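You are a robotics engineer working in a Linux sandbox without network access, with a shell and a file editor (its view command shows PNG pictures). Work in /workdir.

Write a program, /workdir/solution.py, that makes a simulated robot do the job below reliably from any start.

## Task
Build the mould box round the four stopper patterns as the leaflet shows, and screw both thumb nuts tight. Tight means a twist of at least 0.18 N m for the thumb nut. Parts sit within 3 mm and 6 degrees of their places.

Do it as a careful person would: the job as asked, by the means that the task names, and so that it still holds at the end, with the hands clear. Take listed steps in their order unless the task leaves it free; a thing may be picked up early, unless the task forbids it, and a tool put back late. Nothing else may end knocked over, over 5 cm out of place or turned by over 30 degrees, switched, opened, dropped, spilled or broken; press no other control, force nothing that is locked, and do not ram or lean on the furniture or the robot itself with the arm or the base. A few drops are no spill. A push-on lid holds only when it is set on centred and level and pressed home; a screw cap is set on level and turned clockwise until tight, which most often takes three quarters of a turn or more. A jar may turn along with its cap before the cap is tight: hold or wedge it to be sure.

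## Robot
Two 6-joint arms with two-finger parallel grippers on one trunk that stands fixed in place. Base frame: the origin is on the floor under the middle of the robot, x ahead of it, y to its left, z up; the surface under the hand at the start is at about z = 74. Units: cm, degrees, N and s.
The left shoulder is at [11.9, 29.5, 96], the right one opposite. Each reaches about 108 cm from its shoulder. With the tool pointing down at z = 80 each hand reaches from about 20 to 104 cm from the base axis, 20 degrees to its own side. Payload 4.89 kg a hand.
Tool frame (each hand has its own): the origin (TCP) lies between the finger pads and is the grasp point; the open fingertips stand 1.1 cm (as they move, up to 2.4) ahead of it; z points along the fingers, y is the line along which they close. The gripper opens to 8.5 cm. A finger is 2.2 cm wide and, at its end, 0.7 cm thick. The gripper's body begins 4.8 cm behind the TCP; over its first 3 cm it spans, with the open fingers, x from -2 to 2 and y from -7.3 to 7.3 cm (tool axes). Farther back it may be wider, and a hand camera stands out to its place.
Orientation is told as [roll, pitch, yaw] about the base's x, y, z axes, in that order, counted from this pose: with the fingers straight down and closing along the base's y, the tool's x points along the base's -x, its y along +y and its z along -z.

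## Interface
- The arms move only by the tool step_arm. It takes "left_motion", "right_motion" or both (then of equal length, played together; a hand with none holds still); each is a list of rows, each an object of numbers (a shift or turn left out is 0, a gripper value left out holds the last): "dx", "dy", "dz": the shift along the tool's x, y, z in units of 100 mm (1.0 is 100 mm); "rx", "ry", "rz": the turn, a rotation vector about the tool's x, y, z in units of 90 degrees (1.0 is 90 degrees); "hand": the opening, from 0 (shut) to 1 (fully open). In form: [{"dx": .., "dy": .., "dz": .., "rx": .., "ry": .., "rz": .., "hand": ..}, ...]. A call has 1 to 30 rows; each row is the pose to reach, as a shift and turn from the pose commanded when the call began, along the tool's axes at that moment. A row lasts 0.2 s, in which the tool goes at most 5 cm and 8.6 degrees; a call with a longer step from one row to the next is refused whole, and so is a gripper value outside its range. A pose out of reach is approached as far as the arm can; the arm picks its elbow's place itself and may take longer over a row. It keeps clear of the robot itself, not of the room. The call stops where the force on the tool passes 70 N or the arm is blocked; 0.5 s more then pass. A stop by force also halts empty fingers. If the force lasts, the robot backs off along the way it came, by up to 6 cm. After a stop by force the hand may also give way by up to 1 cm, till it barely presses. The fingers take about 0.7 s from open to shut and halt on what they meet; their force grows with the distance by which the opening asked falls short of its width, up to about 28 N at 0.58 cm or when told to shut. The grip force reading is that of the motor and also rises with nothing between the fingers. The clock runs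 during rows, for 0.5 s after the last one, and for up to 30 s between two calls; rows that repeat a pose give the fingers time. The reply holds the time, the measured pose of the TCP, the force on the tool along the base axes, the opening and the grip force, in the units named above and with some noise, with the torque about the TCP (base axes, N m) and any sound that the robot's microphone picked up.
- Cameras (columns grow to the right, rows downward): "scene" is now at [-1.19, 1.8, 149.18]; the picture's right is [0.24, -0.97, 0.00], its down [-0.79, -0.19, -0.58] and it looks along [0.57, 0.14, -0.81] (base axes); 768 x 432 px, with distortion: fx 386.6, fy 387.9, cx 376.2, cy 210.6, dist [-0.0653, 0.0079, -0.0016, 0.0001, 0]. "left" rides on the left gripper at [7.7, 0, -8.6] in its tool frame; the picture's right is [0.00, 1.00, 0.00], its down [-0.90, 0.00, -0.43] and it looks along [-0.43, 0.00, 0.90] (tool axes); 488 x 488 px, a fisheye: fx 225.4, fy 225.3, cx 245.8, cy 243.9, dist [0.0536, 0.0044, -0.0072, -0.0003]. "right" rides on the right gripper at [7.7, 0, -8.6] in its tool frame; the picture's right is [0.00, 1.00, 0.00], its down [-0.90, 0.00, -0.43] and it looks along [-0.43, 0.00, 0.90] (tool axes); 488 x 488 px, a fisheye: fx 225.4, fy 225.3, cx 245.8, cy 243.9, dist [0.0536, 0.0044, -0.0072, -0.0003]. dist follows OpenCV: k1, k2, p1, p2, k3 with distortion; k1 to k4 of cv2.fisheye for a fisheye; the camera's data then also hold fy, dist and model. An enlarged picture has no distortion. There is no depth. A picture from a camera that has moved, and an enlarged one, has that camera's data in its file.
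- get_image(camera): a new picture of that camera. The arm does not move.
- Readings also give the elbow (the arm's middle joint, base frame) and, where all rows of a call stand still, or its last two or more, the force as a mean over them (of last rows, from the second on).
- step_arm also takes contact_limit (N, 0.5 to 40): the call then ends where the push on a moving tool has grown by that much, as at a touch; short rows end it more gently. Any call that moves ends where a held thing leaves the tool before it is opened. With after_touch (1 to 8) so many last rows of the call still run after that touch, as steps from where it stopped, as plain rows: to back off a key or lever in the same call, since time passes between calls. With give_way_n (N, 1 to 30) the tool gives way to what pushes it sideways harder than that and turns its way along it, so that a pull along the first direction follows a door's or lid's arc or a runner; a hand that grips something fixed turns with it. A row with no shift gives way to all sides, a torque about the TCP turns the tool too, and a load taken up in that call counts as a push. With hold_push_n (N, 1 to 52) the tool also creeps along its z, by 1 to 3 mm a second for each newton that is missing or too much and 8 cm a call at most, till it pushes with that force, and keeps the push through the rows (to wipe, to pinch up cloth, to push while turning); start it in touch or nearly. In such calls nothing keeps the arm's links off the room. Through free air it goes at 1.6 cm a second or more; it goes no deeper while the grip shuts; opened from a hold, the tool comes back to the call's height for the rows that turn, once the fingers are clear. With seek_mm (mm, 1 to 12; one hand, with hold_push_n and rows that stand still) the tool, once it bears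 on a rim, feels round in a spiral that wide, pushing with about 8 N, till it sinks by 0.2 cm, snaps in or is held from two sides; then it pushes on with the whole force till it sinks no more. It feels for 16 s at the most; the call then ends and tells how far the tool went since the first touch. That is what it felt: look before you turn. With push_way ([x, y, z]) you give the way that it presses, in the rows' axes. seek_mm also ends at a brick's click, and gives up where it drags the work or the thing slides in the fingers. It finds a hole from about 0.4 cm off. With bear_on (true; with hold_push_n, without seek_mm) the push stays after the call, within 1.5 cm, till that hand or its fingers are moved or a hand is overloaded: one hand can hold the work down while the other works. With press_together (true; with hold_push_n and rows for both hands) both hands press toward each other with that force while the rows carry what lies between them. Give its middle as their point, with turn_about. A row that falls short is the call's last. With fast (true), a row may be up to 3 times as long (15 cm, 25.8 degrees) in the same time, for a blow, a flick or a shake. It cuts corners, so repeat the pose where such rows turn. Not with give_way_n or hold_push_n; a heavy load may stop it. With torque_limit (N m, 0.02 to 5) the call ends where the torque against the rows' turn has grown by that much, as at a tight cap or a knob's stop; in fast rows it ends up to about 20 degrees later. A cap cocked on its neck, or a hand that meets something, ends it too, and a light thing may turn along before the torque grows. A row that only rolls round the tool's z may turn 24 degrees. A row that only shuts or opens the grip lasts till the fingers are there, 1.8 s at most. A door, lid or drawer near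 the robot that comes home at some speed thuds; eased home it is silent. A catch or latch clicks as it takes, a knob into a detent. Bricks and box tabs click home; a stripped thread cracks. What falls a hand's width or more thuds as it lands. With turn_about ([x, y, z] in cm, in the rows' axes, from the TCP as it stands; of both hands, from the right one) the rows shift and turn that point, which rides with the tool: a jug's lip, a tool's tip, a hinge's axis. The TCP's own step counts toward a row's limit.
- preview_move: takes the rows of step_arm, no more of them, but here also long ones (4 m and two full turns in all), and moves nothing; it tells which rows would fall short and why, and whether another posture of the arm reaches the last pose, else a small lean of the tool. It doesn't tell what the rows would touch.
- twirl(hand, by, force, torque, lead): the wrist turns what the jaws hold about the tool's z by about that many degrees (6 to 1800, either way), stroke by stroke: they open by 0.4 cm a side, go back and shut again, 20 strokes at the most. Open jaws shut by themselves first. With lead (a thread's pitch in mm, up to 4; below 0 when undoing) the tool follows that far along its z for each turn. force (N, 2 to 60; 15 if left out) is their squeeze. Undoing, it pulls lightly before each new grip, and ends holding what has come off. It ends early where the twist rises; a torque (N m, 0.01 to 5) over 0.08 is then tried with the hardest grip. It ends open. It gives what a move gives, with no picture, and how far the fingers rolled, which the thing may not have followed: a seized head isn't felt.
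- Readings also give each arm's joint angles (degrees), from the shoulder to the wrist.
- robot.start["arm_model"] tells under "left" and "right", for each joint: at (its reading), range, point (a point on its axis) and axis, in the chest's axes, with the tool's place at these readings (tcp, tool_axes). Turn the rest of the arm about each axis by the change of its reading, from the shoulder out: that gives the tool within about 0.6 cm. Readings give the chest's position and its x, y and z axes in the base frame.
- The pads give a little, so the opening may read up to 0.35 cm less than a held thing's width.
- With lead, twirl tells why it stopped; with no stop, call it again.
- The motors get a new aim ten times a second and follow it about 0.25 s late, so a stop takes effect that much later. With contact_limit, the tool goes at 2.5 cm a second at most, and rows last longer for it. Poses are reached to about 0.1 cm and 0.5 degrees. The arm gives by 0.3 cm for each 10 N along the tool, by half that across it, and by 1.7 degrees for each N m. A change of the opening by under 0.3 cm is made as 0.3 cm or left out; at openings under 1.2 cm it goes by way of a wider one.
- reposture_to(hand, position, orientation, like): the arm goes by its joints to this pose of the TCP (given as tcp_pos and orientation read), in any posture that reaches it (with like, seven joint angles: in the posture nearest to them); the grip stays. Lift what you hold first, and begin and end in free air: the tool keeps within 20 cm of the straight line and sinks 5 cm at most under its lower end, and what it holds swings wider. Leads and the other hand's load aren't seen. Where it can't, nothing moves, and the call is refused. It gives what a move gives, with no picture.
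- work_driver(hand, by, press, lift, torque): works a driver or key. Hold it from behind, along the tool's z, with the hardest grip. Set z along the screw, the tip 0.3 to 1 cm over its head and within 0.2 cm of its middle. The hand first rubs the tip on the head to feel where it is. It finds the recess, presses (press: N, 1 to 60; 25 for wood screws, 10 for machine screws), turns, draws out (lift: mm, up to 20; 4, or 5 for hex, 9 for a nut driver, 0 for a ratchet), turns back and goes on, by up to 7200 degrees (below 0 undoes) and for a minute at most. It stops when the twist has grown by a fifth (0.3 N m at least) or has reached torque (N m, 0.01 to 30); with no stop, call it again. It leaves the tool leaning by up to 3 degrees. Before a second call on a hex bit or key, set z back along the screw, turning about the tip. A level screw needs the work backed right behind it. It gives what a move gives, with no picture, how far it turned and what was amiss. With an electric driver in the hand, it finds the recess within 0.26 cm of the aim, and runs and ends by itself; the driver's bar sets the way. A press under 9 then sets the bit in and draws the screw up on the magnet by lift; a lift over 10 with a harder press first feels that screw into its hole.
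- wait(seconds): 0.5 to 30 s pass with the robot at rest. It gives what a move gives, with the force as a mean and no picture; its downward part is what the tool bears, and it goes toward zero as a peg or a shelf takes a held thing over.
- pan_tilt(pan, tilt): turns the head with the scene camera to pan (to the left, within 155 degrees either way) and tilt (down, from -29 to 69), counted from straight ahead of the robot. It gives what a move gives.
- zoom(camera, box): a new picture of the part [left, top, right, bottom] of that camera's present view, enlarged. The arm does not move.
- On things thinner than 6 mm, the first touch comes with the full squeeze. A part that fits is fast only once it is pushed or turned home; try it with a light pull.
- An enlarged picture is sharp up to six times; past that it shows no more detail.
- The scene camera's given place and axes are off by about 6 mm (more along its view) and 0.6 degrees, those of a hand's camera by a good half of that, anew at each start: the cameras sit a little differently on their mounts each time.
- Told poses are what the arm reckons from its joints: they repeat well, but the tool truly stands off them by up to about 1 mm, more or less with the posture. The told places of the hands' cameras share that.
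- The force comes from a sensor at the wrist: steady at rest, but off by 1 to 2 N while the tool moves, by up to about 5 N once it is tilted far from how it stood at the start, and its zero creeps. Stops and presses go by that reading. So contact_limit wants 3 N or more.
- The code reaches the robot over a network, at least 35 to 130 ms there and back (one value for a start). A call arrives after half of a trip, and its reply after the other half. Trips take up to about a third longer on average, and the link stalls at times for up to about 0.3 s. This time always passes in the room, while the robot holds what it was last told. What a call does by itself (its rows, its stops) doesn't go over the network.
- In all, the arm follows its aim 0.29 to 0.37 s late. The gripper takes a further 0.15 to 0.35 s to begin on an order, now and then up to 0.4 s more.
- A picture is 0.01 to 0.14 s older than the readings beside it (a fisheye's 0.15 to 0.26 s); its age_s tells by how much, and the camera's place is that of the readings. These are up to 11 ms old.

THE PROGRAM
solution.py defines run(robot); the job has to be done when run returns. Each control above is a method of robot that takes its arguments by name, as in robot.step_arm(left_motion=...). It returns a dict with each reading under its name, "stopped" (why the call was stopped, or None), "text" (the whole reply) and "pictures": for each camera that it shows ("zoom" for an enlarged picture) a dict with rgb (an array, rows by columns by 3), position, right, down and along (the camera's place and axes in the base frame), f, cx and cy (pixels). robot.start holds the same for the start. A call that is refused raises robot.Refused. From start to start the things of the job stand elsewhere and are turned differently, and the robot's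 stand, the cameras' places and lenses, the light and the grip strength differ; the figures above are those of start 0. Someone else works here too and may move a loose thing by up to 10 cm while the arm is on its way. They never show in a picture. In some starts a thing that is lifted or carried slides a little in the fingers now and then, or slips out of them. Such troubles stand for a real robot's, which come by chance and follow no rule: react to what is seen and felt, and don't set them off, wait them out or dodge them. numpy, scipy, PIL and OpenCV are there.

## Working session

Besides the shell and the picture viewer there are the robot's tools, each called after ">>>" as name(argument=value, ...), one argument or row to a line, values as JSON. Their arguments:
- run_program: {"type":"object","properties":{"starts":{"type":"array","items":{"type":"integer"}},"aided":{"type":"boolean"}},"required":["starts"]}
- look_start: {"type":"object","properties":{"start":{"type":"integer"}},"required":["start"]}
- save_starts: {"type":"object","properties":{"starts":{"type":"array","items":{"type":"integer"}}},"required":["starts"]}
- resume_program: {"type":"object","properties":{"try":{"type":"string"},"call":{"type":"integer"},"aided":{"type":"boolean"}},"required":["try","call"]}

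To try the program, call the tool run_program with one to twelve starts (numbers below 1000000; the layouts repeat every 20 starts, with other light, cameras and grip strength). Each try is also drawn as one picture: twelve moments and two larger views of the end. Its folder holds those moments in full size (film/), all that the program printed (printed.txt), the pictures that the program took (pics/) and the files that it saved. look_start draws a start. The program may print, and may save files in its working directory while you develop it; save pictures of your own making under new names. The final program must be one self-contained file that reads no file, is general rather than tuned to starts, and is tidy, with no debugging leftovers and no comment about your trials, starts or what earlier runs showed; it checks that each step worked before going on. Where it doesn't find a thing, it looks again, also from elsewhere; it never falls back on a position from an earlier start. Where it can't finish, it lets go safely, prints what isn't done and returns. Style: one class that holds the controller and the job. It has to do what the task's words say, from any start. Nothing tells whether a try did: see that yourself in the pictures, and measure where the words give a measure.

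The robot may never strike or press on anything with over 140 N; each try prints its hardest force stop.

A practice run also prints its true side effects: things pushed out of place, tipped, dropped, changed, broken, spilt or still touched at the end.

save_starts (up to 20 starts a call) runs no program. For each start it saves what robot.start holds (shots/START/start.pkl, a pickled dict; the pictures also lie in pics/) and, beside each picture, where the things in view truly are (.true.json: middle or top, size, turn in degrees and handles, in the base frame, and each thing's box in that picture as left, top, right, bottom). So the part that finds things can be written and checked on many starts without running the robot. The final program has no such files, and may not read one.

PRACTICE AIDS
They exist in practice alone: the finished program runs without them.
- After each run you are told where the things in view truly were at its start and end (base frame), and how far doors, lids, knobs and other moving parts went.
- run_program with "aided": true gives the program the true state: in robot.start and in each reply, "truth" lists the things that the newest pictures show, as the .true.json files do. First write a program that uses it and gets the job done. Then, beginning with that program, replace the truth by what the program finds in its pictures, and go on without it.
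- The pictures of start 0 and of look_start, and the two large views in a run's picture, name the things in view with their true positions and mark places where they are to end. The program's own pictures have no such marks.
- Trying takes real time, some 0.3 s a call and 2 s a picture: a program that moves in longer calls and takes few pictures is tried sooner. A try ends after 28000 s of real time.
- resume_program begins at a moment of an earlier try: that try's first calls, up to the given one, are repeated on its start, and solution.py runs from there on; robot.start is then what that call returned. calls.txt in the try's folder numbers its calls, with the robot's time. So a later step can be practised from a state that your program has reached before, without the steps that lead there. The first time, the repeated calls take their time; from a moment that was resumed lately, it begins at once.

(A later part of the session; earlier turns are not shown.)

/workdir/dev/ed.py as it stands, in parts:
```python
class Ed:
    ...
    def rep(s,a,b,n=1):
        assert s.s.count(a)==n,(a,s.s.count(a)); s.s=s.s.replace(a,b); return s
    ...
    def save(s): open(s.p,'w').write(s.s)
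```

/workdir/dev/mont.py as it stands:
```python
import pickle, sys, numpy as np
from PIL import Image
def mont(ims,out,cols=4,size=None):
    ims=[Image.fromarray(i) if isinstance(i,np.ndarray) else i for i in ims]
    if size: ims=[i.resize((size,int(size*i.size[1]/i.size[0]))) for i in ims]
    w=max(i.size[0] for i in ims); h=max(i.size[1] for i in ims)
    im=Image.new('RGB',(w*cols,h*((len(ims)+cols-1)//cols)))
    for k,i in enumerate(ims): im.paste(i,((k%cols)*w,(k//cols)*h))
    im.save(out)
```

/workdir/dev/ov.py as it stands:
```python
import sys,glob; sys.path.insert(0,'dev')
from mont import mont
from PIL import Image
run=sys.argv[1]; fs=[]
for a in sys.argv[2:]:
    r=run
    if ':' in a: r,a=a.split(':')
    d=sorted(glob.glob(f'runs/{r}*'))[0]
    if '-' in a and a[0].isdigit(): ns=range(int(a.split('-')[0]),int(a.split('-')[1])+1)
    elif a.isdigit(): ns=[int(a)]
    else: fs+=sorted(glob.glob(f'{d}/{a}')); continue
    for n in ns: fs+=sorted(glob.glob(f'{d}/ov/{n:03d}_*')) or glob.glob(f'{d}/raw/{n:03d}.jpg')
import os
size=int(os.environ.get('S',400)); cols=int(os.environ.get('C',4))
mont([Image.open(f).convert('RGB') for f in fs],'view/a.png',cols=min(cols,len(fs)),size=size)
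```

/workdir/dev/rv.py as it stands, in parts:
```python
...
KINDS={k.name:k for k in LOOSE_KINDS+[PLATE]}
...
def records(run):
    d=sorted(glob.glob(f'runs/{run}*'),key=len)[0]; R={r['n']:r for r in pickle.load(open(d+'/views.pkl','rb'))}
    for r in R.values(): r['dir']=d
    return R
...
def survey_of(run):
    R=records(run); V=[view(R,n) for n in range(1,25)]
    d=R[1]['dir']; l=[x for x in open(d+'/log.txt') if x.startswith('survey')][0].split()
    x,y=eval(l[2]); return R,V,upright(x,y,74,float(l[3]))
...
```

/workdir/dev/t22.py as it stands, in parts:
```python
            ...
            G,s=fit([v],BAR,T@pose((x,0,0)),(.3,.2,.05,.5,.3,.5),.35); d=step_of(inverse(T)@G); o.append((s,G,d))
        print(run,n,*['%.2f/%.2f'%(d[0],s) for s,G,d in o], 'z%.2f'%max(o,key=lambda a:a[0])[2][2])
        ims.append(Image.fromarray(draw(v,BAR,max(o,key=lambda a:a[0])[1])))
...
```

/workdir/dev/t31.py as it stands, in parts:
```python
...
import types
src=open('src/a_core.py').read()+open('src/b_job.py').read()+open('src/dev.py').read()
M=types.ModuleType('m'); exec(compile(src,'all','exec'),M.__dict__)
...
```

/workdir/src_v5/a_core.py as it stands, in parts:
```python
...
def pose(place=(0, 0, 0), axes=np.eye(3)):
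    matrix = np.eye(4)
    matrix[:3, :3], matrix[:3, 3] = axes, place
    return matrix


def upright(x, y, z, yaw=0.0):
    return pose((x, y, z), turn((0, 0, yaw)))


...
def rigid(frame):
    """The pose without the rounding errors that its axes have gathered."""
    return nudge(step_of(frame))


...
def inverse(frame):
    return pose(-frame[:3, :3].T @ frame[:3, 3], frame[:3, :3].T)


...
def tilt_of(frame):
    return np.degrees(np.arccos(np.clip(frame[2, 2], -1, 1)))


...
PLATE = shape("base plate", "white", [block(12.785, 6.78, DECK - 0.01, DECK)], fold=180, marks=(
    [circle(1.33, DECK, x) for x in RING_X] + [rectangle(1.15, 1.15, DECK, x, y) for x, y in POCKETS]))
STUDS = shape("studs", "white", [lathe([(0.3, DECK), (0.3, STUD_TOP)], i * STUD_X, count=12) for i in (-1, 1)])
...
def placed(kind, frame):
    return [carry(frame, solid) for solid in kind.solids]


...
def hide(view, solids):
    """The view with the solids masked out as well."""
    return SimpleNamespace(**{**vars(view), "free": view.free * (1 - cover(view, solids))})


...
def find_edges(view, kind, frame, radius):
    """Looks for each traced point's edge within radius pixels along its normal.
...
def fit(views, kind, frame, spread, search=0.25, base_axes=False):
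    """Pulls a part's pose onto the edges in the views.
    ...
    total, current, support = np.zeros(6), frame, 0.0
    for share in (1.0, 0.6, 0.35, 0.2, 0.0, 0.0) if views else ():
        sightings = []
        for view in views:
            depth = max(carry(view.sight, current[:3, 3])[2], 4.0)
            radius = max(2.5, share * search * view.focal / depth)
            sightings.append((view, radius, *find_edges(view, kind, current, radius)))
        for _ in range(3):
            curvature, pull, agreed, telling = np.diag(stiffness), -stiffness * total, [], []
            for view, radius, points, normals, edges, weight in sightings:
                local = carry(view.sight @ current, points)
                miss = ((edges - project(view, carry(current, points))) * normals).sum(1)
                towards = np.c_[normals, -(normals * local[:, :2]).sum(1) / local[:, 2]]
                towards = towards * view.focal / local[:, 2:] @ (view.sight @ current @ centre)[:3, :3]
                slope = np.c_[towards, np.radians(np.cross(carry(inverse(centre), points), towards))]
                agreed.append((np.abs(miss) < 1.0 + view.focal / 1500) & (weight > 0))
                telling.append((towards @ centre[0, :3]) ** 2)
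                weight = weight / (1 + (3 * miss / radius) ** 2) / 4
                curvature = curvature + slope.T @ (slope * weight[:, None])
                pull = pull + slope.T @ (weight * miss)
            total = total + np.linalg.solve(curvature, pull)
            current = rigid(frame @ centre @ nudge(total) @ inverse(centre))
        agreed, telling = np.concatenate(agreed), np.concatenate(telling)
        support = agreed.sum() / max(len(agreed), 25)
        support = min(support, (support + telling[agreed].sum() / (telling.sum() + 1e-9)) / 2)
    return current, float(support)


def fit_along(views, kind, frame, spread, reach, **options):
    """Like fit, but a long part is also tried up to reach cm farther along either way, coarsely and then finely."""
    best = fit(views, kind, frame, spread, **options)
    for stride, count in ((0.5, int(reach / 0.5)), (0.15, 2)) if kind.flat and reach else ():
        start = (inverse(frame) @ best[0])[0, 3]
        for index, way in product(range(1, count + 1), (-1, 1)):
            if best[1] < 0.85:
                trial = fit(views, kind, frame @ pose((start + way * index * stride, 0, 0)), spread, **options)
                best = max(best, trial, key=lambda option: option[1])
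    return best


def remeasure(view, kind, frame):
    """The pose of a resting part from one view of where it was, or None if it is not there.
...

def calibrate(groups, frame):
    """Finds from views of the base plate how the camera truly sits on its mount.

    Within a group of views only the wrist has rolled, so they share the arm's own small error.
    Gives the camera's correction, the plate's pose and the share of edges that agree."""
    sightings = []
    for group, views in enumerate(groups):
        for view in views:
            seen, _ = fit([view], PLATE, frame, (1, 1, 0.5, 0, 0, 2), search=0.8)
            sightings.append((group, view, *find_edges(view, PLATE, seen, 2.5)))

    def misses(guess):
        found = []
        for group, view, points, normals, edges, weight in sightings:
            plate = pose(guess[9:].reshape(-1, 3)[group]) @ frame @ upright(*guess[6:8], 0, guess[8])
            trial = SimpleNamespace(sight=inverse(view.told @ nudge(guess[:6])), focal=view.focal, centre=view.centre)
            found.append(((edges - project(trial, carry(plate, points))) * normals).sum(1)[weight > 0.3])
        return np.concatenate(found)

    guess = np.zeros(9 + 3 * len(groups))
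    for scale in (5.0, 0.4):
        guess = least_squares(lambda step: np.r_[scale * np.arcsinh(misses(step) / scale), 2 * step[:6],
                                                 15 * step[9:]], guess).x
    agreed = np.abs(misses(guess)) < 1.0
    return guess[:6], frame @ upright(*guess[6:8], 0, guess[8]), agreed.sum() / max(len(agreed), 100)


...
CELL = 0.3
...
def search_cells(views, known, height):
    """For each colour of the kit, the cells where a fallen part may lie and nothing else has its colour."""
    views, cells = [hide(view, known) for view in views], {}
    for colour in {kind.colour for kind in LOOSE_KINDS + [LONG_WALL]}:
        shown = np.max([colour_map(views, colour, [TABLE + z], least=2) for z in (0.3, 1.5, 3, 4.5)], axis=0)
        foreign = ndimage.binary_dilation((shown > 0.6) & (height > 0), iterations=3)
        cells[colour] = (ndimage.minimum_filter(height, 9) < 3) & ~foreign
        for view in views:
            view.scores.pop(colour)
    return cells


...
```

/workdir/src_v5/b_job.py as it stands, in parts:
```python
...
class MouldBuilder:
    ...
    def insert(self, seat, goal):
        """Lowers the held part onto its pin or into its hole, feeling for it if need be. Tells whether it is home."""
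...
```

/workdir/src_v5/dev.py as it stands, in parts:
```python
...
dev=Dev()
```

```bash
cd /workdir && cat > /tmp/e2.py <<'E'
import sys; sys.path.insert(0,'dev')
from ed import Ed
a=Ed('src/a_core.py')
a.rep('''    Gives the camera's correction, the plate's pose and the share of edges that agree."""
    sightings = []
    for group, views in enumerate(groups):
        for view in views:
            seen, _ = fit([view], PLATE, frame, (1, 1, 0.5, 0, 0, 2), search=0.8)
            sightings.append((group, view, *find_edges(view, PLATE, seen, 2.5)))
''','''    Gives the camera's correction, the plate's pose and the share of edges that agree."""
    sightings = []
    for group, views in enumerate(groups):
        for view in views:
            seen, support = fit_plate([view], frame)
            sightings += [(group, view, *find_edges(view, PLATE, seen, 2.5))] * (support > 0.75)
    if len(sightings) < 7:
        raise LookupError("the base plate could not be measured")
''')
a.rep('''def calibrate(groups, frame):''','''def fit_plate(views, frame):
    """The plate's pose and the share of its edges that agree, from a pose that may be 2 cm off."""
    best = (frame, 0.0)
    for x, y in [(0, 0), *product((0, -1.2, 1.2), repeat=2)]:
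        if best[1] < 0.9:
            trial, _ = fit(views, PLATE, frame @ pose((x, y, 0)), (1, 1, 0.3, 0, 0, 2), search=1.0)
            best = max(best, fit(views, PLATE, trial, (0.5, 0.5, 0.3, 0, 0, 1), 0.4), key=lambda option: option[1])
    return best


def calibrate(groups, frame):''')
a.rep("[(0, 0), *product((0, -1.2, 1.2), repeat=2)]","product((0, -1.2, 1.2), repeat=2)")
a.rep('''    """Like fit, but a long part is also tried up to reach cm farther along either way, coarsely and then finely."""
    best = fit(views, kind, frame, spread, **options)
''','''    """Like fit, but a long part is also tried up to reach cm farther along either way, coarsely and then finely."""
    def merit(option):
        return option[1] - 0.1 * min(abs((inverse(frame) @ option[0])[0, 3]), 1)

    best = fit(views, kind, frame, spread, **options)
''')
a.rep("                best = max(best, trial, key=lambda option: option[1])\n","                best = max(best, trial, key=merit)\n")
a.rep('''    views, cells = [hide(view, known) for view in views], {}
''','''    views, cells = [hide(view, known) for view in views], {}
    low = (ndimage.minimum_filter(height, 9) < 3) & ((height == 0).cumsum(0) > 5 / CELL)
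''')
a.rep("cells[colour] = (ndimage.minimum_filter(height, 9) < 3) & ~foreign","cells[colour] = low & ~foreign")
a.rep('''    """For each colour of the kit, the cells where a fallen part may lie and nothing else has its colour."""''','''    """For each colour of the kit, the cells where a fallen part may lie and nothing else has its colour.

    The table's near edge is left out, since the floor beyond it looks like a wall of the box."""''')
a.save()
E
cp src/a_core.py /tmp/old_core.py; python /tmp/e2.py; cat > dev/t47.py <<'E'
from rv import *
np.set_printoptions(precision=2)
rng=np.random.default_rng(0)
for run in sys.argv[1:]:
    run=run.replace('runs/','')
    R,V,pl=survey_of(run); out=[]
    for n0 in (25,33):
        W=[hide(view(R,n,False),placed(STUDS,pl)) for n in range(n0,n0+8)]; res=[]; t=time.time()
        for k in range(3):
            a=rng.uniform(0,6.3); P=pl@upright(1.3*np.cos(a),1.3*np.sin(a),0,rng.uniform(-2.5,2.5)) if k else pl
            try: c,p,s=calibrate([W[:1],W[1:4],W[4:7],W[7:]],P); res.append(np.r_[c,s])
            except LookupError: res.append(np.zeros(7))
        res=np.array(res); out.append('%.2f d%.2f old%.2f %.0fs'%(res[:,6].min(),np.abs(res[1:,:3]-res[0,:3]).max(),np.abs(res[0,:3]-[q for q in R.values() if q['side']==W[0].side][-1]['correction'][:3]).max(),(time.time()-t)/3))
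    print(run[4:],*out,end=' || ',flush=True)
E
python dev/t47.py runs/016* runs/012_start17 runs/013_start18 runs/014_start17 runs/013_start3
```

```text
start40 0.99 d0.00 old0.00 1s 0.99 d0.00 old0.00 2s || start41 1.00 d0.00 old0.00 2s 1.00 d0.00 old0.00 1s || start44 0.99 d0.00 old0.01 1s 1.00 d0.00 old0.00 2s || start46 0.99 d0.00 old0.01 2s 0.99 d0.00 old0.00 2s || start47 1.00 d0.00 old0.00 1s 1.00 d0.00 old0.00 1s || start50 1.00 d0.00 old0.34 1s 0.99 d0.00 old0.00 1s || start52 1.00 d0.00 old0.00 1s 1.00 d0.00 old0.00 1s || start54 0.99 d0.00 old0.00 1s 1.00 d0.00 old0.00 1s || start55 0.96 d0.00 old0.01 2s 0.99 d0.00 old0.01 1s || start56 1.00 d0.00 old0.00 1s 1.00 d0.00 old0.00 1s || start57 1.00 d0.00 old0.00 1s 0.99 d0.00 old0.01 1s || start59 0.99 d0.00 old0.00 1s 0.99 d0.00 old0.00 1s || start17 0.99 d0.00 old0.16 2s 1.00 d0.00 old0.00 1s || start18 1.00 d0.00 old0.01 2s 1.00 d0.00 old0.00 1s || start17 0.97 d0.00 old0.06 2s 0.99 d0.00 old0.00 2s || start3 0.97 d0.00 old0.00 1s 1.00 d0.00 old0.00 1s || 
```

```bash
cd /workdir && cat > dev/t48.py <<'E'
from rv import *
import importlib.util
sp=importlib.util.spec_from_file_location('old','/tmp/old_core.py'); O=importlib.util.module_from_spec(sp); sp.loader.exec_module(O)
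class D:
    def fit(s,b,tag,v,k,before,after,q,sup): s.last=(q,sup)
    def log(s,*a): pass
O.dev=D(); a_core.dev=D(); OK={k.name:k for k in O.LOOSE_KINDS+list(O.WALLS)}
n=0
for d in sorted(glob.glob('runs/01[346]_*')):
    R=records(d[5:])
    for r in R.values():
        for f in r.get('fits',[]):
            if f['tag']=='part' and KINDS[f['kind']].flat:
                n+=1; dx=(inverse(f['before'])@f['after'])[0,3]
                if abs(dx)>.4:
                    v=view(R,r['n']); v.free=np.unpackbits(f['free'])[:v.free.size].reshape(v.free.shape).astype(np.float32); B=rigid(f['before'])
                    a=O.remeasure(v,OK[f['kind']],B); b=remeasure(v,KINDS[f['kind']],B)
                    g=lambda T:'none' if T is None else '%.2f'%(inverse(B)@T)[0,3]
                    if g(a)!='none' or g(b)!='none': print(d[5:],r['n'],f['kind'],'old',g(a),np.round(O.dev.last,2),'new',g(b),np.round(a_core.dev.last,2))
print(n)
E
python dev/t48.py
```

```text
013_start13 380 clamp bar old -0.14 [0.97 0.84] new -0.14 [0.97 0.84]
013_start13 381 clamp bar old 0.81 [0.94 0.83] new 0.81 [0.94 0.83]
013_start16 191 long wall old 0.19 [0.8  0.91] new 0.19 [0.8  0.91]
013_start16 192 long wall old -0.76 [0.83 0.98] new -0.76 [0.83 0.98]
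013_start19 202 short wall old -0.89 [0.35 0.72] new -0.89 [0.35 0.72]
013_start19 203 short wall old 0.86 [0.92 0.81] new 0.86 [0.92 0.81]
013_start3 238 short wall old 0.43 [0.82 0.76] new 0.43 [0.82 0.76]
013_start3 239 short wall old -0.46 [0.2  0.85] new -0.18 [0.12 0.83]
013_start3 240 short wall old 1.51 [0.87 0.89] new 1.51 [0.87 0.89]
013_start3 268 short wall old 1.22 [0.63 0.68] new 1.22 [0.63 0.68]
013_start3 269 short wall old -0.68 [0.56 0.72] new -0.68 [0.56 0.72]
013_start3 270 short wall old 1.17 [0.69 0.64] new 1.17 [0.69 0.64]
013_start3 271 short wall old 1.39 [0.77 0.94] new 1.39 [0.77 0.94]
013_start6 604 clamp bar old -0.40 [0.  0.7] new -0.40 [0.  0.7]
014_start0 219 short wall old -0.95 [-0.31  0.76] new -0.95 [-0.31  0.76]
014_start0 220 short wall old -0.44 [-0.28  0.85] new -0.44 [-0.28  0.85]
014_start0 221 short wall old 1.27 [0.49 0.75] new 1.27 [0.49 0.75]
014_start15 229 short wall old -1.20 [0.06 0.61] new -1.20 [0.06 0.61]
014_start15 231 short wall old -0.84 [-0.33  0.6 ] new -0.84 [-0.33  0.6 ]
014_start15 232 short wall old 0.56 [-0.32  0.63] new 0.56 [-0.32  0.63]
014_start17 255 short wall old 0.75 [0.16 0.66] new 0.75 [0.16 0.66]
014_start17 264 short wall old -1.02 [0.09 0.58] new 0.48 [0.2  0.58]
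014_start17 265 short wall old -0.68 [0.2  0.83] new -0.68 [0.2  0.83]
014_start17 277 short wall old 0.41 [0.41 0.87] new 0.41 [0.41 0.87]
014_start17 278 short wall old 1.07 [0.  0.8] new 0.09 [0.   0.76]
014_start17 289 short wall old -0.03 [0.7  0.59] new -0.03 [0.7  0.59]
014_start2 230 clamp bar old 1.26 [0.84 0.8 ] new 0.10 [0.89 0.77]
014_start2 231 clamp bar old -0.97 [0.9  0.81] new -0.97 [0.9  0.81]
014_start9 207 long wall old 0.55 [0.71 1.  ] new 0.55 [0.71 1.  ]
016_start41 233 clamp bar old 0.81 [0.96 0.88] new -0.06 [0.   0.86]
016_start46 186 short wall old -0.90 [0.71 0.84] new 0.02 [0.8  0.76]
016_start46 187 short wall old 0.92 [0.79 0.8 ] new -0.61 [0.62 0.81]
016_start46 189 short wall old -1.19 [0.66 0.77] new -0.04 [0.76 0.74]
016_start46 190 short wall old 1.55 [0.76 0.79] new 1.55 [0.76 0.79]
016_start46 200 short wall old -1.20 [0.57 0.78] new -0.08 [0.78 0.79]
016_start46 201 short wall old 1.13 [0.77 0.92] new -0.44 [0.59 0.79]
016_start46 210 short wall old -1.23 [0.75 0.76] new -0.02 [0.9  0.76]
016_start46 211 short wall old 1.18 [0.87 0.99] new 1.18 [0.87 0.99]
016_start46 232 clamp bar old -0.88 [0.   0.81] new 0.11 [0.   0.77]
016_start46 233 clamp bar old 0.92 [0.88 0.85] new 0.92 [0.88 0.85]
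016_start50 295 long wall old -0.82 [0.88 0.91] new -0.82 [0.88 0.91]
016_start50 342 clamp bar old 1.36 [0.93 0.7 ] new 1.36 [0.93 0.7 ]
016_start50 343 clamp bar old -1.30 [0.   0.85] new -1.30 [0.   0.85]
016_start55 232 short wall old -0.46 [-0.42  0.57] new -0.46 [-0.42  0.57]
016_start55 233 short wall old -0.48 [-0.38  0.63] new 0.01 [-0.38  0.61]
016_start55 234 short wall old -1.02 [-0.3   0.65] new -0.49 [-0.34  0.59]
016_start55 235 short wall old -0.41 [-0.34  0.64] new 0.03 [-0.36  0.63]
016_start55 285 short wall old -0.90 [-0.12  0.62] new -0.90 [-0.12  0.62]
016_start55 286 short wall old -0.04 [-0.1   0.59] new -0.04 [-0.1   0.56]
016_start55 295 long wall old -0.71 [0.14 0.56] new -0.71 [0.14 0.56]
016_start55 338 short wall old -0.77 [-0.26  0.65] new -0.77 [-0.26  0.65]
016_start55 340 short wall old 0.31 [0.27 0.69] new 0.31 [0.27 0.69]
016_start55 341 short wall old -0.62 [0.29 0.71] new -0.06 [0.3 0.7]
016_start55 358 short wall old 0.89 [-0.39  0.58] new 0.06 [-0.38  0.64]
016_start55 359 short wall old -0.62 [-0.21  0.66] new -0.62 [-0.21  0.66]
016_start55 360 short wall old -1.15 [-0.2   0.67] new -0.55 [-0.2   0.66]
016_start55 361 short wall old 0.04 [-0.41  0.61] new 0.04 [-0.41  0.61]
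016_start55 375 short wall old 0.53 [0.3  0.59] new 0.53 [0.3  0.59]
016_start55 376 short wall old 0.03 [0.28 0.62] new 0.03 [0.28 0.62]
016_start55 377 short wall old -1.45 [0.33 0.63] new -0.03 [0.32 0.67]
016_start55 394 short wall old -1.09 [0.22 0.62] new -1.09 [0.22 0.62]
016_start55 431 short wall old -1.04 [-0.16  0.55] new none [-0.16  0.54]
016_start57 253 short wall old -0.07 [0.33 0.6 ] new -0.07 [0.33 0.6 ]
016_start57 254 short wall old -0.30 [0.24 0.62] new -0.30 [0.24 0.62]
016_start59 276 clamp bar old -0.37 [0.   0.78] new -0.37 [0.   0.78]
601
```

```bash
cd /workdir && S=330 C=5 python dev/ov.py 013_start13 380-381 016_start46:232-233 014_start2:230-230 016_start50:342-343 016_start41:233-233 013_start19:202-203
```

```text
(no output)
```

View /workdir/view/a.png

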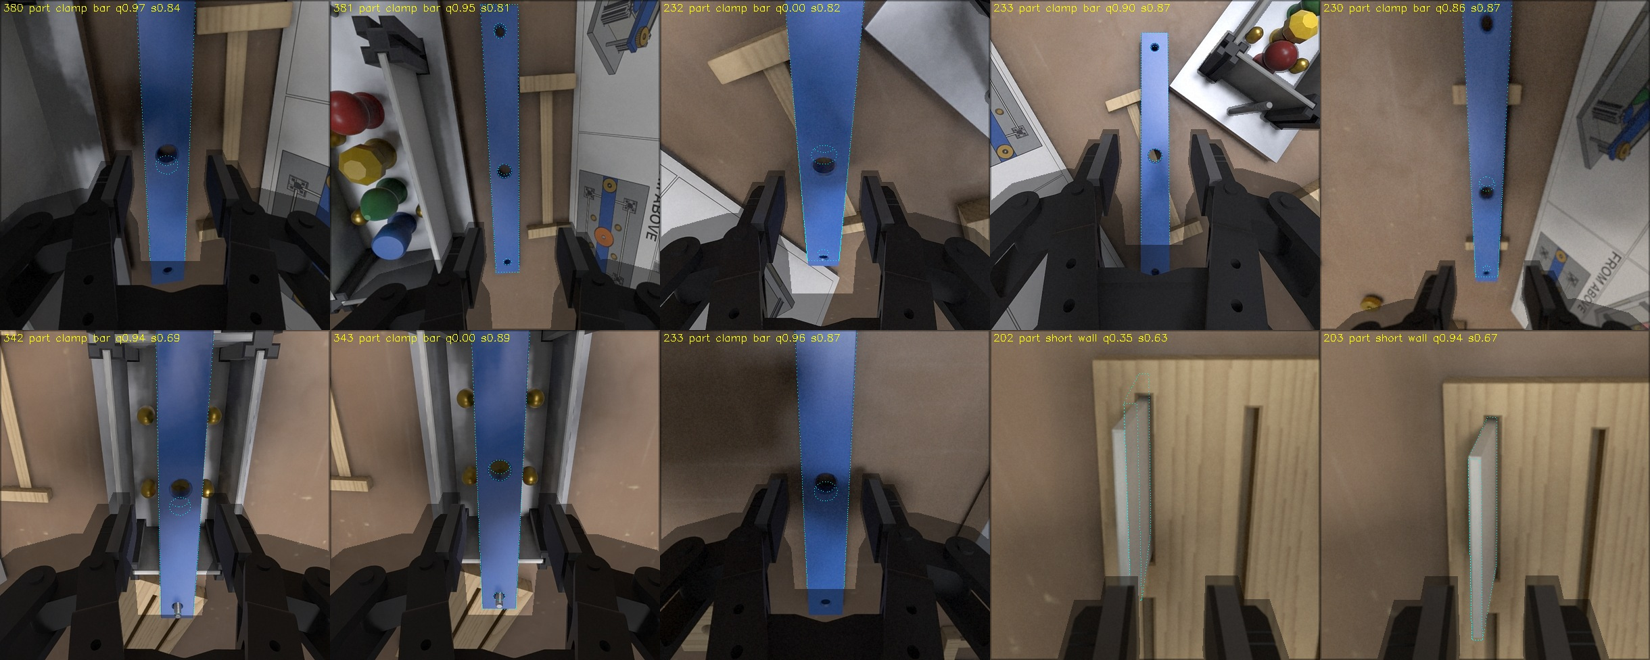

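```bash
cd /workdir && cat > dev/t49.py <<'E'
from rv import *
import types
src=open('src/a_core.py').read()
def variant(*reps):
    s=src
    for a,b in reps: assert a in s,a; s=s.replace(a,b)
    M=types.ModuleType('m'); exec(s,M.__dict__); return M
A="telling.append((towards @ centre[0, :3]) ** 2)"; B="telling[agreed].sum() / (telling.sum() + 1e-9)"
def w(expr,*more): return variant((A,A+"; strong.append("+expr+")"),("agreed, telling = np.diag(stiffness), -stiffness * total, [], []","agreed, telling, strong = np.diag(stiffness), -stiffness * total, [], [], []"),(B,"(telling*np.concatenate(strong))[agreed].sum() / (telling.sum() + 1e-9)"),*more)
Ms={'now':variant(),'w':w('weight'),'w2':w('weight**2')}
cases=[('013_start13',380,381),('016_start46',232,233),('014_start2',230,231),('016_start50',342,343),('016_start46',186,188),('016_start46',189,188),('016_start46',200,199),('016_start46',210,211),('013_start19',202,203),('016_start41',233,232)]
for run,n,m in cases:
    R=records(run); f=R[n]['fits'][0]; v=view(R,n); v.free=np.unpackbits(f['free'])[:v.free.size].reshape(v.free.shape).astype(np.float32); T=rigid(R[m]['fits'][0]['after'])
    for name,M in Ms.items():
        k={k.name:k for k in M.LOOSE_KINDS+list(M.WALLS)}[f['kind']]; tilt=tilt_of(T)
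        spread=(.5,.5,0,3*('wall' in k.name),0,8) if tilt<10 else (.5,.5,0,0,0,8)
        res=[M.fit([v],k,T@pose((d,0,0)),spread,.35,tilt>=10) for d in np.arange(-1.5,1.6,.25)]
        good=[s for F,s in res if abs((inverse(T)@F)[0,3])<.2]; bad=[s for F,s in res if abs((inverse(T)@F)[0,3])>.35]
        print(run[4:] if name=='now' else '',n if name=='now' else '',name,'%.2f/%.2f'%(max(good,default=0),max(bad)),end=' ')
    print()
E
python dev/t49.py
```

```text
start13 380 now 0.80/0.76   w 0.80/0.69   w2 0.80/0.68 
start46 232 now 0.77/0.86   w 0.77/0.70   w2 0.76/0.69 
start2 230 now 0.74/0.78   w 0.74/0.67   w2 0.74/0.66 
start50 342 now 0.96/0.70   w 0.96/0.67   w2 0.95/0.66 
start46 186 now 0.76/0.84   w 0.76/0.72   w2 0.75/0.70 
start46 189 now 0.74/0.77   w 0.74/0.74   w2 0.74/0.73 
start46 200 now 0.76/0.78   w 0.76/0.71   w2 0.76/0.70 
start46 210 now 0.94/0.76   w 0.94/0.70   w2 0.94/0.69 
start19 202 now 0.82/0.77   w 0.82/0.57   w2 0.82/0.54 
start41 233 now 0.85/0.88   w 0.84/0.82   w2 0.83/0.79 
```

```bash
cd /workdir && cat > dev/t50.py <<'E'
import sys; sys.argv=sys.argv[:1]
exec(open('dev/t49.py').read().split('cases=')[0])
import collections
S=collections.defaultdict(list)
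for d in sorted(glob.glob('runs/016_*'))+sorted(glob.glob('runs/012_*')):
    R=records(d[5:])
    for r in R.values():
        for f in r.get('fits',[])[:1]:
            if f['tag']=='plate' and r['n']%5 or f['kind'] in('locating dome','corner post') and r['n']%2 or 'pattern' in f['kind'] and r['n']%3: continue
            v=view(R,r['n']); v.free=np.unpackbits(f['free'])[:v.free.size].reshape(v.free.shape).astype(np.float32)
            S[(f['tag'],f['kind'].split()[-1])].append([M.fit([v],{k.name:k for k in M.LOOSE_KINDS+list(M.WALLS)+[M.PLATE]}[f['kind']],rigid(f['after']),[.01]*6,.1)[1] for M in (Ms['now'],Ms['w'])])
for k,v in sorted(S.items()):
    v=np.array(v); print(*k,len(v),'p5',np.percentile(v,5,axis=0),'maxdrop %.2f'%(v[:,0]-v[:,1]).max(),'<.6',(v<.6).sum(0),end=' | ')
E
time python dev/t50.py
```

```text
held bar 63 p5 [0.21 0.16] maxdrop 0.14 <.6 [20 22] | held dome 134 p5 [0.68 0.65] maxdrop 0.14 <.6 [5 6] | held funnel 57 p5 [0.56 0.51] maxdrop 0.06 <.6 [7 9] | held nut 103 p5 [0.67 0.65] maxdrop 0.22 <.6 [4 5] | held pattern 90 p5 [0.77 0.77] maxdrop 0.05 <.6 [0 1] | held post 124 p5 [0.69 0.66] maxdrop 0.14 <.6 [1 3] | held wall 333 p5 [0.43 0.4 ] maxdrop 0.31 <.6 [53 67] | part bar 66 p5 [0.71 0.61] maxdrop 0.13 <.6 [2 4] | part dome 111 p5 [0.76 0.76] maxdrop 0.00 <.6 [3 3] | part funnel 47 p5 [0.57 0.55] maxdrop 0.20 <.6 [3 4] | part nut 92 p5 [0.57 0.55] maxdrop 0.04 <.6 [6 7] | part pattern 78 p5 [0.76 0.76] maxdrop 0.06 <.6 [2 2] | part post 92 p5 [0.85 0.85] maxdrop 0.01 <.6 [0 0] | part wall 237 p5 [0.54 0.41] maxdrop 0.24 <.6 [30 46] | plate plate 157 p5 [0.92 0.92] maxdrop 0.02 <.6 [0 0] | seated bar 11 p5 [0.8 0.8] maxdrop 0.01 <.6 [0 0] | seated dome 39 p5 [0.82 0.81] maxdrop 0.05 <.6 [2 2] | seated funnel 15 p5 [0.38 0.32] maxdrop 0.18 <.6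 [3 3] | seated nut 71 p5 [0.45 0.34] maxdrop 0.12 <.6 [6 6] | seated pattern 36 p5 [0.84 0.81] maxdrop 0.07 <.6 [0 0] | seated post 35 p5 [0.89 0.89] maxdrop 0.02 <.6 [0 0] | seated wall 59 p5 [0.61 0.61] maxdrop 0.06 <.6 [3 3] | 
real	1m24.590s
user	1m18.893s
sys	0m4.781s
```

```bash
cd /workdir && for r in runs/016_start4[017] runs/016_start5[024]; do echo -n "$r: "; grep "fit held.*clamp bar" $r/log.txt | awk '{printf "%s:%s ", $3,$NF}'; echo; done | cut -c1-330
```

```text
runs/016_start40: #287:0.88 #287:0.91 #298:0.64 #298:0.72 #309:0.91 #309:0.94 #311:0.87 #313:0.85 
runs/016_start41: #218:0.84 #218:0.86 #229:0.80 #229:0.80 #230:0.56 #231:0.76 #231:0.93 #234:0.71 #234:0.86 #236:0.76 #238:0.75 
runs/016_start47: #265:0.91 #265:0.94 #276:0.56 #276:0.56 #277:0.52 #278:0.52 #278:0.44 #281:0.91 #281:0.93 #283:0.89 #285:0.92 
runs/016_start50: #333:0.35 #333:0.37 #346:0.31 #346:0.46 #348:0.26 #348:0.86 #350:0.91 
runs/016_start52: #210:0.76 #210:0.88 #221:0.91 #221:0.92 #223:0.95 #225:0.95 
runs/016_start54: #243:0.77 #243:0.87 
```

```bash
cd /workdir && S=330 C=5 python dev/ov.py 016_start50 333-333 016_start50:346-346 016_start50:348-348 016_start47:276-278 016_start41:230-230 016_start41:234-234 016_start40:298-298 016_start41:229-229; grep -E "fit held.*#(333|346|348|350) " runs/016_start50/log.txt | cut -c1-140;  grep -E "^plan clamp" runs/016_start50/log.txt runs/016_start47/log.txt | cut -c1-160
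```

```text
  fit held #333 clamp bar [86.15,-0.05,75.23] yaw 90.03 d [0.14,0.1,-0.] [0.01,0.,0.07] q 0.00 sup 0.35
  fit held #333 clamp bar [86.16,-0.77,75.31] yaw 90.21 d [-0.58,0.09,0.08] [0.31,-2.57,0.27] q 0.00 sup 0.37
  fit held #346 clamp bar [71.02,1.47,81.88] yaw 92.49 d [-0.02,0.07,0.] [0.03,0.,-0.1] q 0.00 sup 0.31
  fit held #346 clamp bar [70.78,1.37,81.95] yaw 93.17 d [-0.1,0.31,0.07] [-1.34,0.17,0.59] q 0.00 sup 0.46
  fit held #348 clamp bar [71.17,1.25,86.04] yaw 92.26 d [0.01,0.05,0.02] [0.65,0.02,-0.32] q 0.00 sup 0.26
  fit held #348 clamp bar [70.9,1.12,86.09] yaw 92.59 d [-0.11,0.33,0.08] [-0.2,-1.4,-0.01] q 0.00 sup 0.86
  fit held #350 clamp bar [70.89,1.4,84.43] yaw 92.59 d [0.02,-0.,-0.07] [0.09,0.53,0.] q 0.00 sup 0.91
runs/016_start50/log.txt:plan clamp bar right [86.99,-0.29,75.7] pitch -0.00 slant 0 edge False steps 0 room 1.05 cost 3.94 direct True
runs/016_start50/log.txt:plan clamp bar right [86.25,-0.24,75.7] pitch -0.00 slant 0 edge False steps 0 room 0.75 cost 6.24 direct True
runs/016_start50/log.txt:plan clamp bar right [71.66,1.4,82.37] pitch 0.00 slant 0 edge False steps 0 room 0.75 cost 4.63 direct True
runs/016_start50/log.txt:plan clamp bar right [70.89,2.73,82.37] pitch 0.00 slant 0 edge False steps 0 room 0.75 cost 4.72 direct True
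runs/016_start50/log.txt:plan clamp bar right [70.91,1.41,82.37] pitch 0.00 slant 0 edge False steps 0 room 0.75 cost 4.63 direct True
runs/016_start47/log.txt:plan clamp bar left [65.58,-1.65,75.7] pitch -0.00 slant 0 edge False steps 0 room 1.17 cost 1.60 direct True
runs/016_start47/log.txt:plan clamp bar right [61.39,1.99,75.23] pitch 0 slant 0 edge False steps 0 room 0.29 cost 6.72 direct False ROUGH w 2.81 open 4.01 shif
runs/016_start47/log.txt:plan clamp bar right [46.95,-29.82,74.5] pitch -0.00 slant 0 edge False steps 0 room 5.59 cost 0.56 direct True
```

View /workdir/view/a.png

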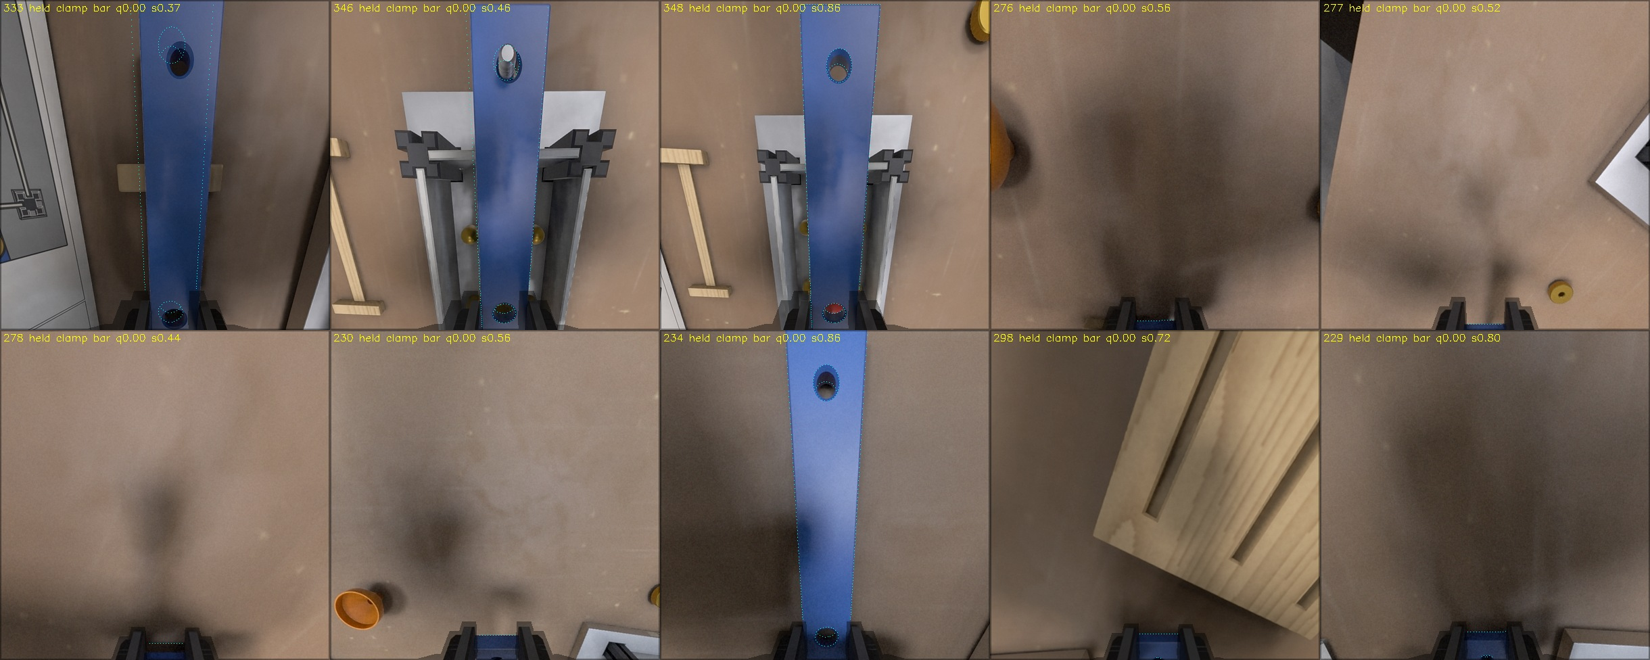

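```bash
cd /workdir && cat > dev/t50.py <<'E'
import sys; sys.argv=sys.argv[:1]
exec(open('dev/t49.py').read().split('cases=')[0])
TH=dict(held=.5,part=.55,seated=.6); n=0
for d in sorted(glob.glob('runs/01[246]_*')):
    if 'start55' in d or 'start50' in d: continue
    R=records(d[5:])
    for r in R.values():
        for f in r.get('fits',[])[:1]:
            if f['tag']=='plate' or not KINDS[f['kind']].flat: continue
            v=view(R,r['n']); v.free=np.unpackbits(f['free'])[:v.free.size].reshape(v.free.shape).astype(np.float32); n+=1
            a,b=[M.fit([v],{k.name:k for k in M.LOOSE_KINDS+list(M.WALLS)+[M.PLATE]}[f['kind']],rigid(f['after']),[.01]*6,.1)[1] for M in (Ms['now'],Ms['w'])]
            if a>TH[f['tag']]>b-.03 and a-b>.03: print(d[5:],r['n'],f['tag'],f['kind'][:5],'%.2f %.2f'%(a,b),end=' | ')
print(n)
E
time python dev/t50.py
```

```text
012_start10 189 held clamp 0.61 0.47 | 012_start10 191 held clamp 0.53 0.42 | 012_start10 193 held clamp 0.56 0.43 | 012_start15 138 part long  0.58 0.55 | 012_start15 220 held short 0.52 0.44 | 012_start15 221 part short 0.62 0.57 | 012_start15 222 part short 0.63 0.56 | 012_start15 223 held short 0.53 0.50 | 012_start15 235 held short 0.56 0.49 | 012_start15 239 held short 0.58 0.46 | 012_start15 287 part short 0.59 0.38 | 012_start4 165 held long  0.62 0.46 | 012_start4 167 held long  0.62 0.48 | 012_start4 175 held long  0.52 0.47 | 012_start4 254 held short 0.69 0.51 | 012_start4 255 held short 0.52 0.46 | 012_start4 293 part clamp 0.62 0.52 | 012_start5 167 held short 0.58 0.50 | 012_start5 169 held short 0.69 0.50 | 014_start15 229 part short 0.56 0.50 | 014_start15 230 part short 0.58 0.52 | 014_start15 231 part short 0.60 0.48 | 014_start15 233 part short 0.55 0.40 | 014_start15 251 part short 0.55 0.34 |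 014_start17 255 part short 0.61 0.55 | 014_start17 264 part short 0.56 0.52 | 014_start17 290 part short 0.62 0.58 | 1081
real	0m41.030s
user	0m38.212s
sys	0m2.363s
```

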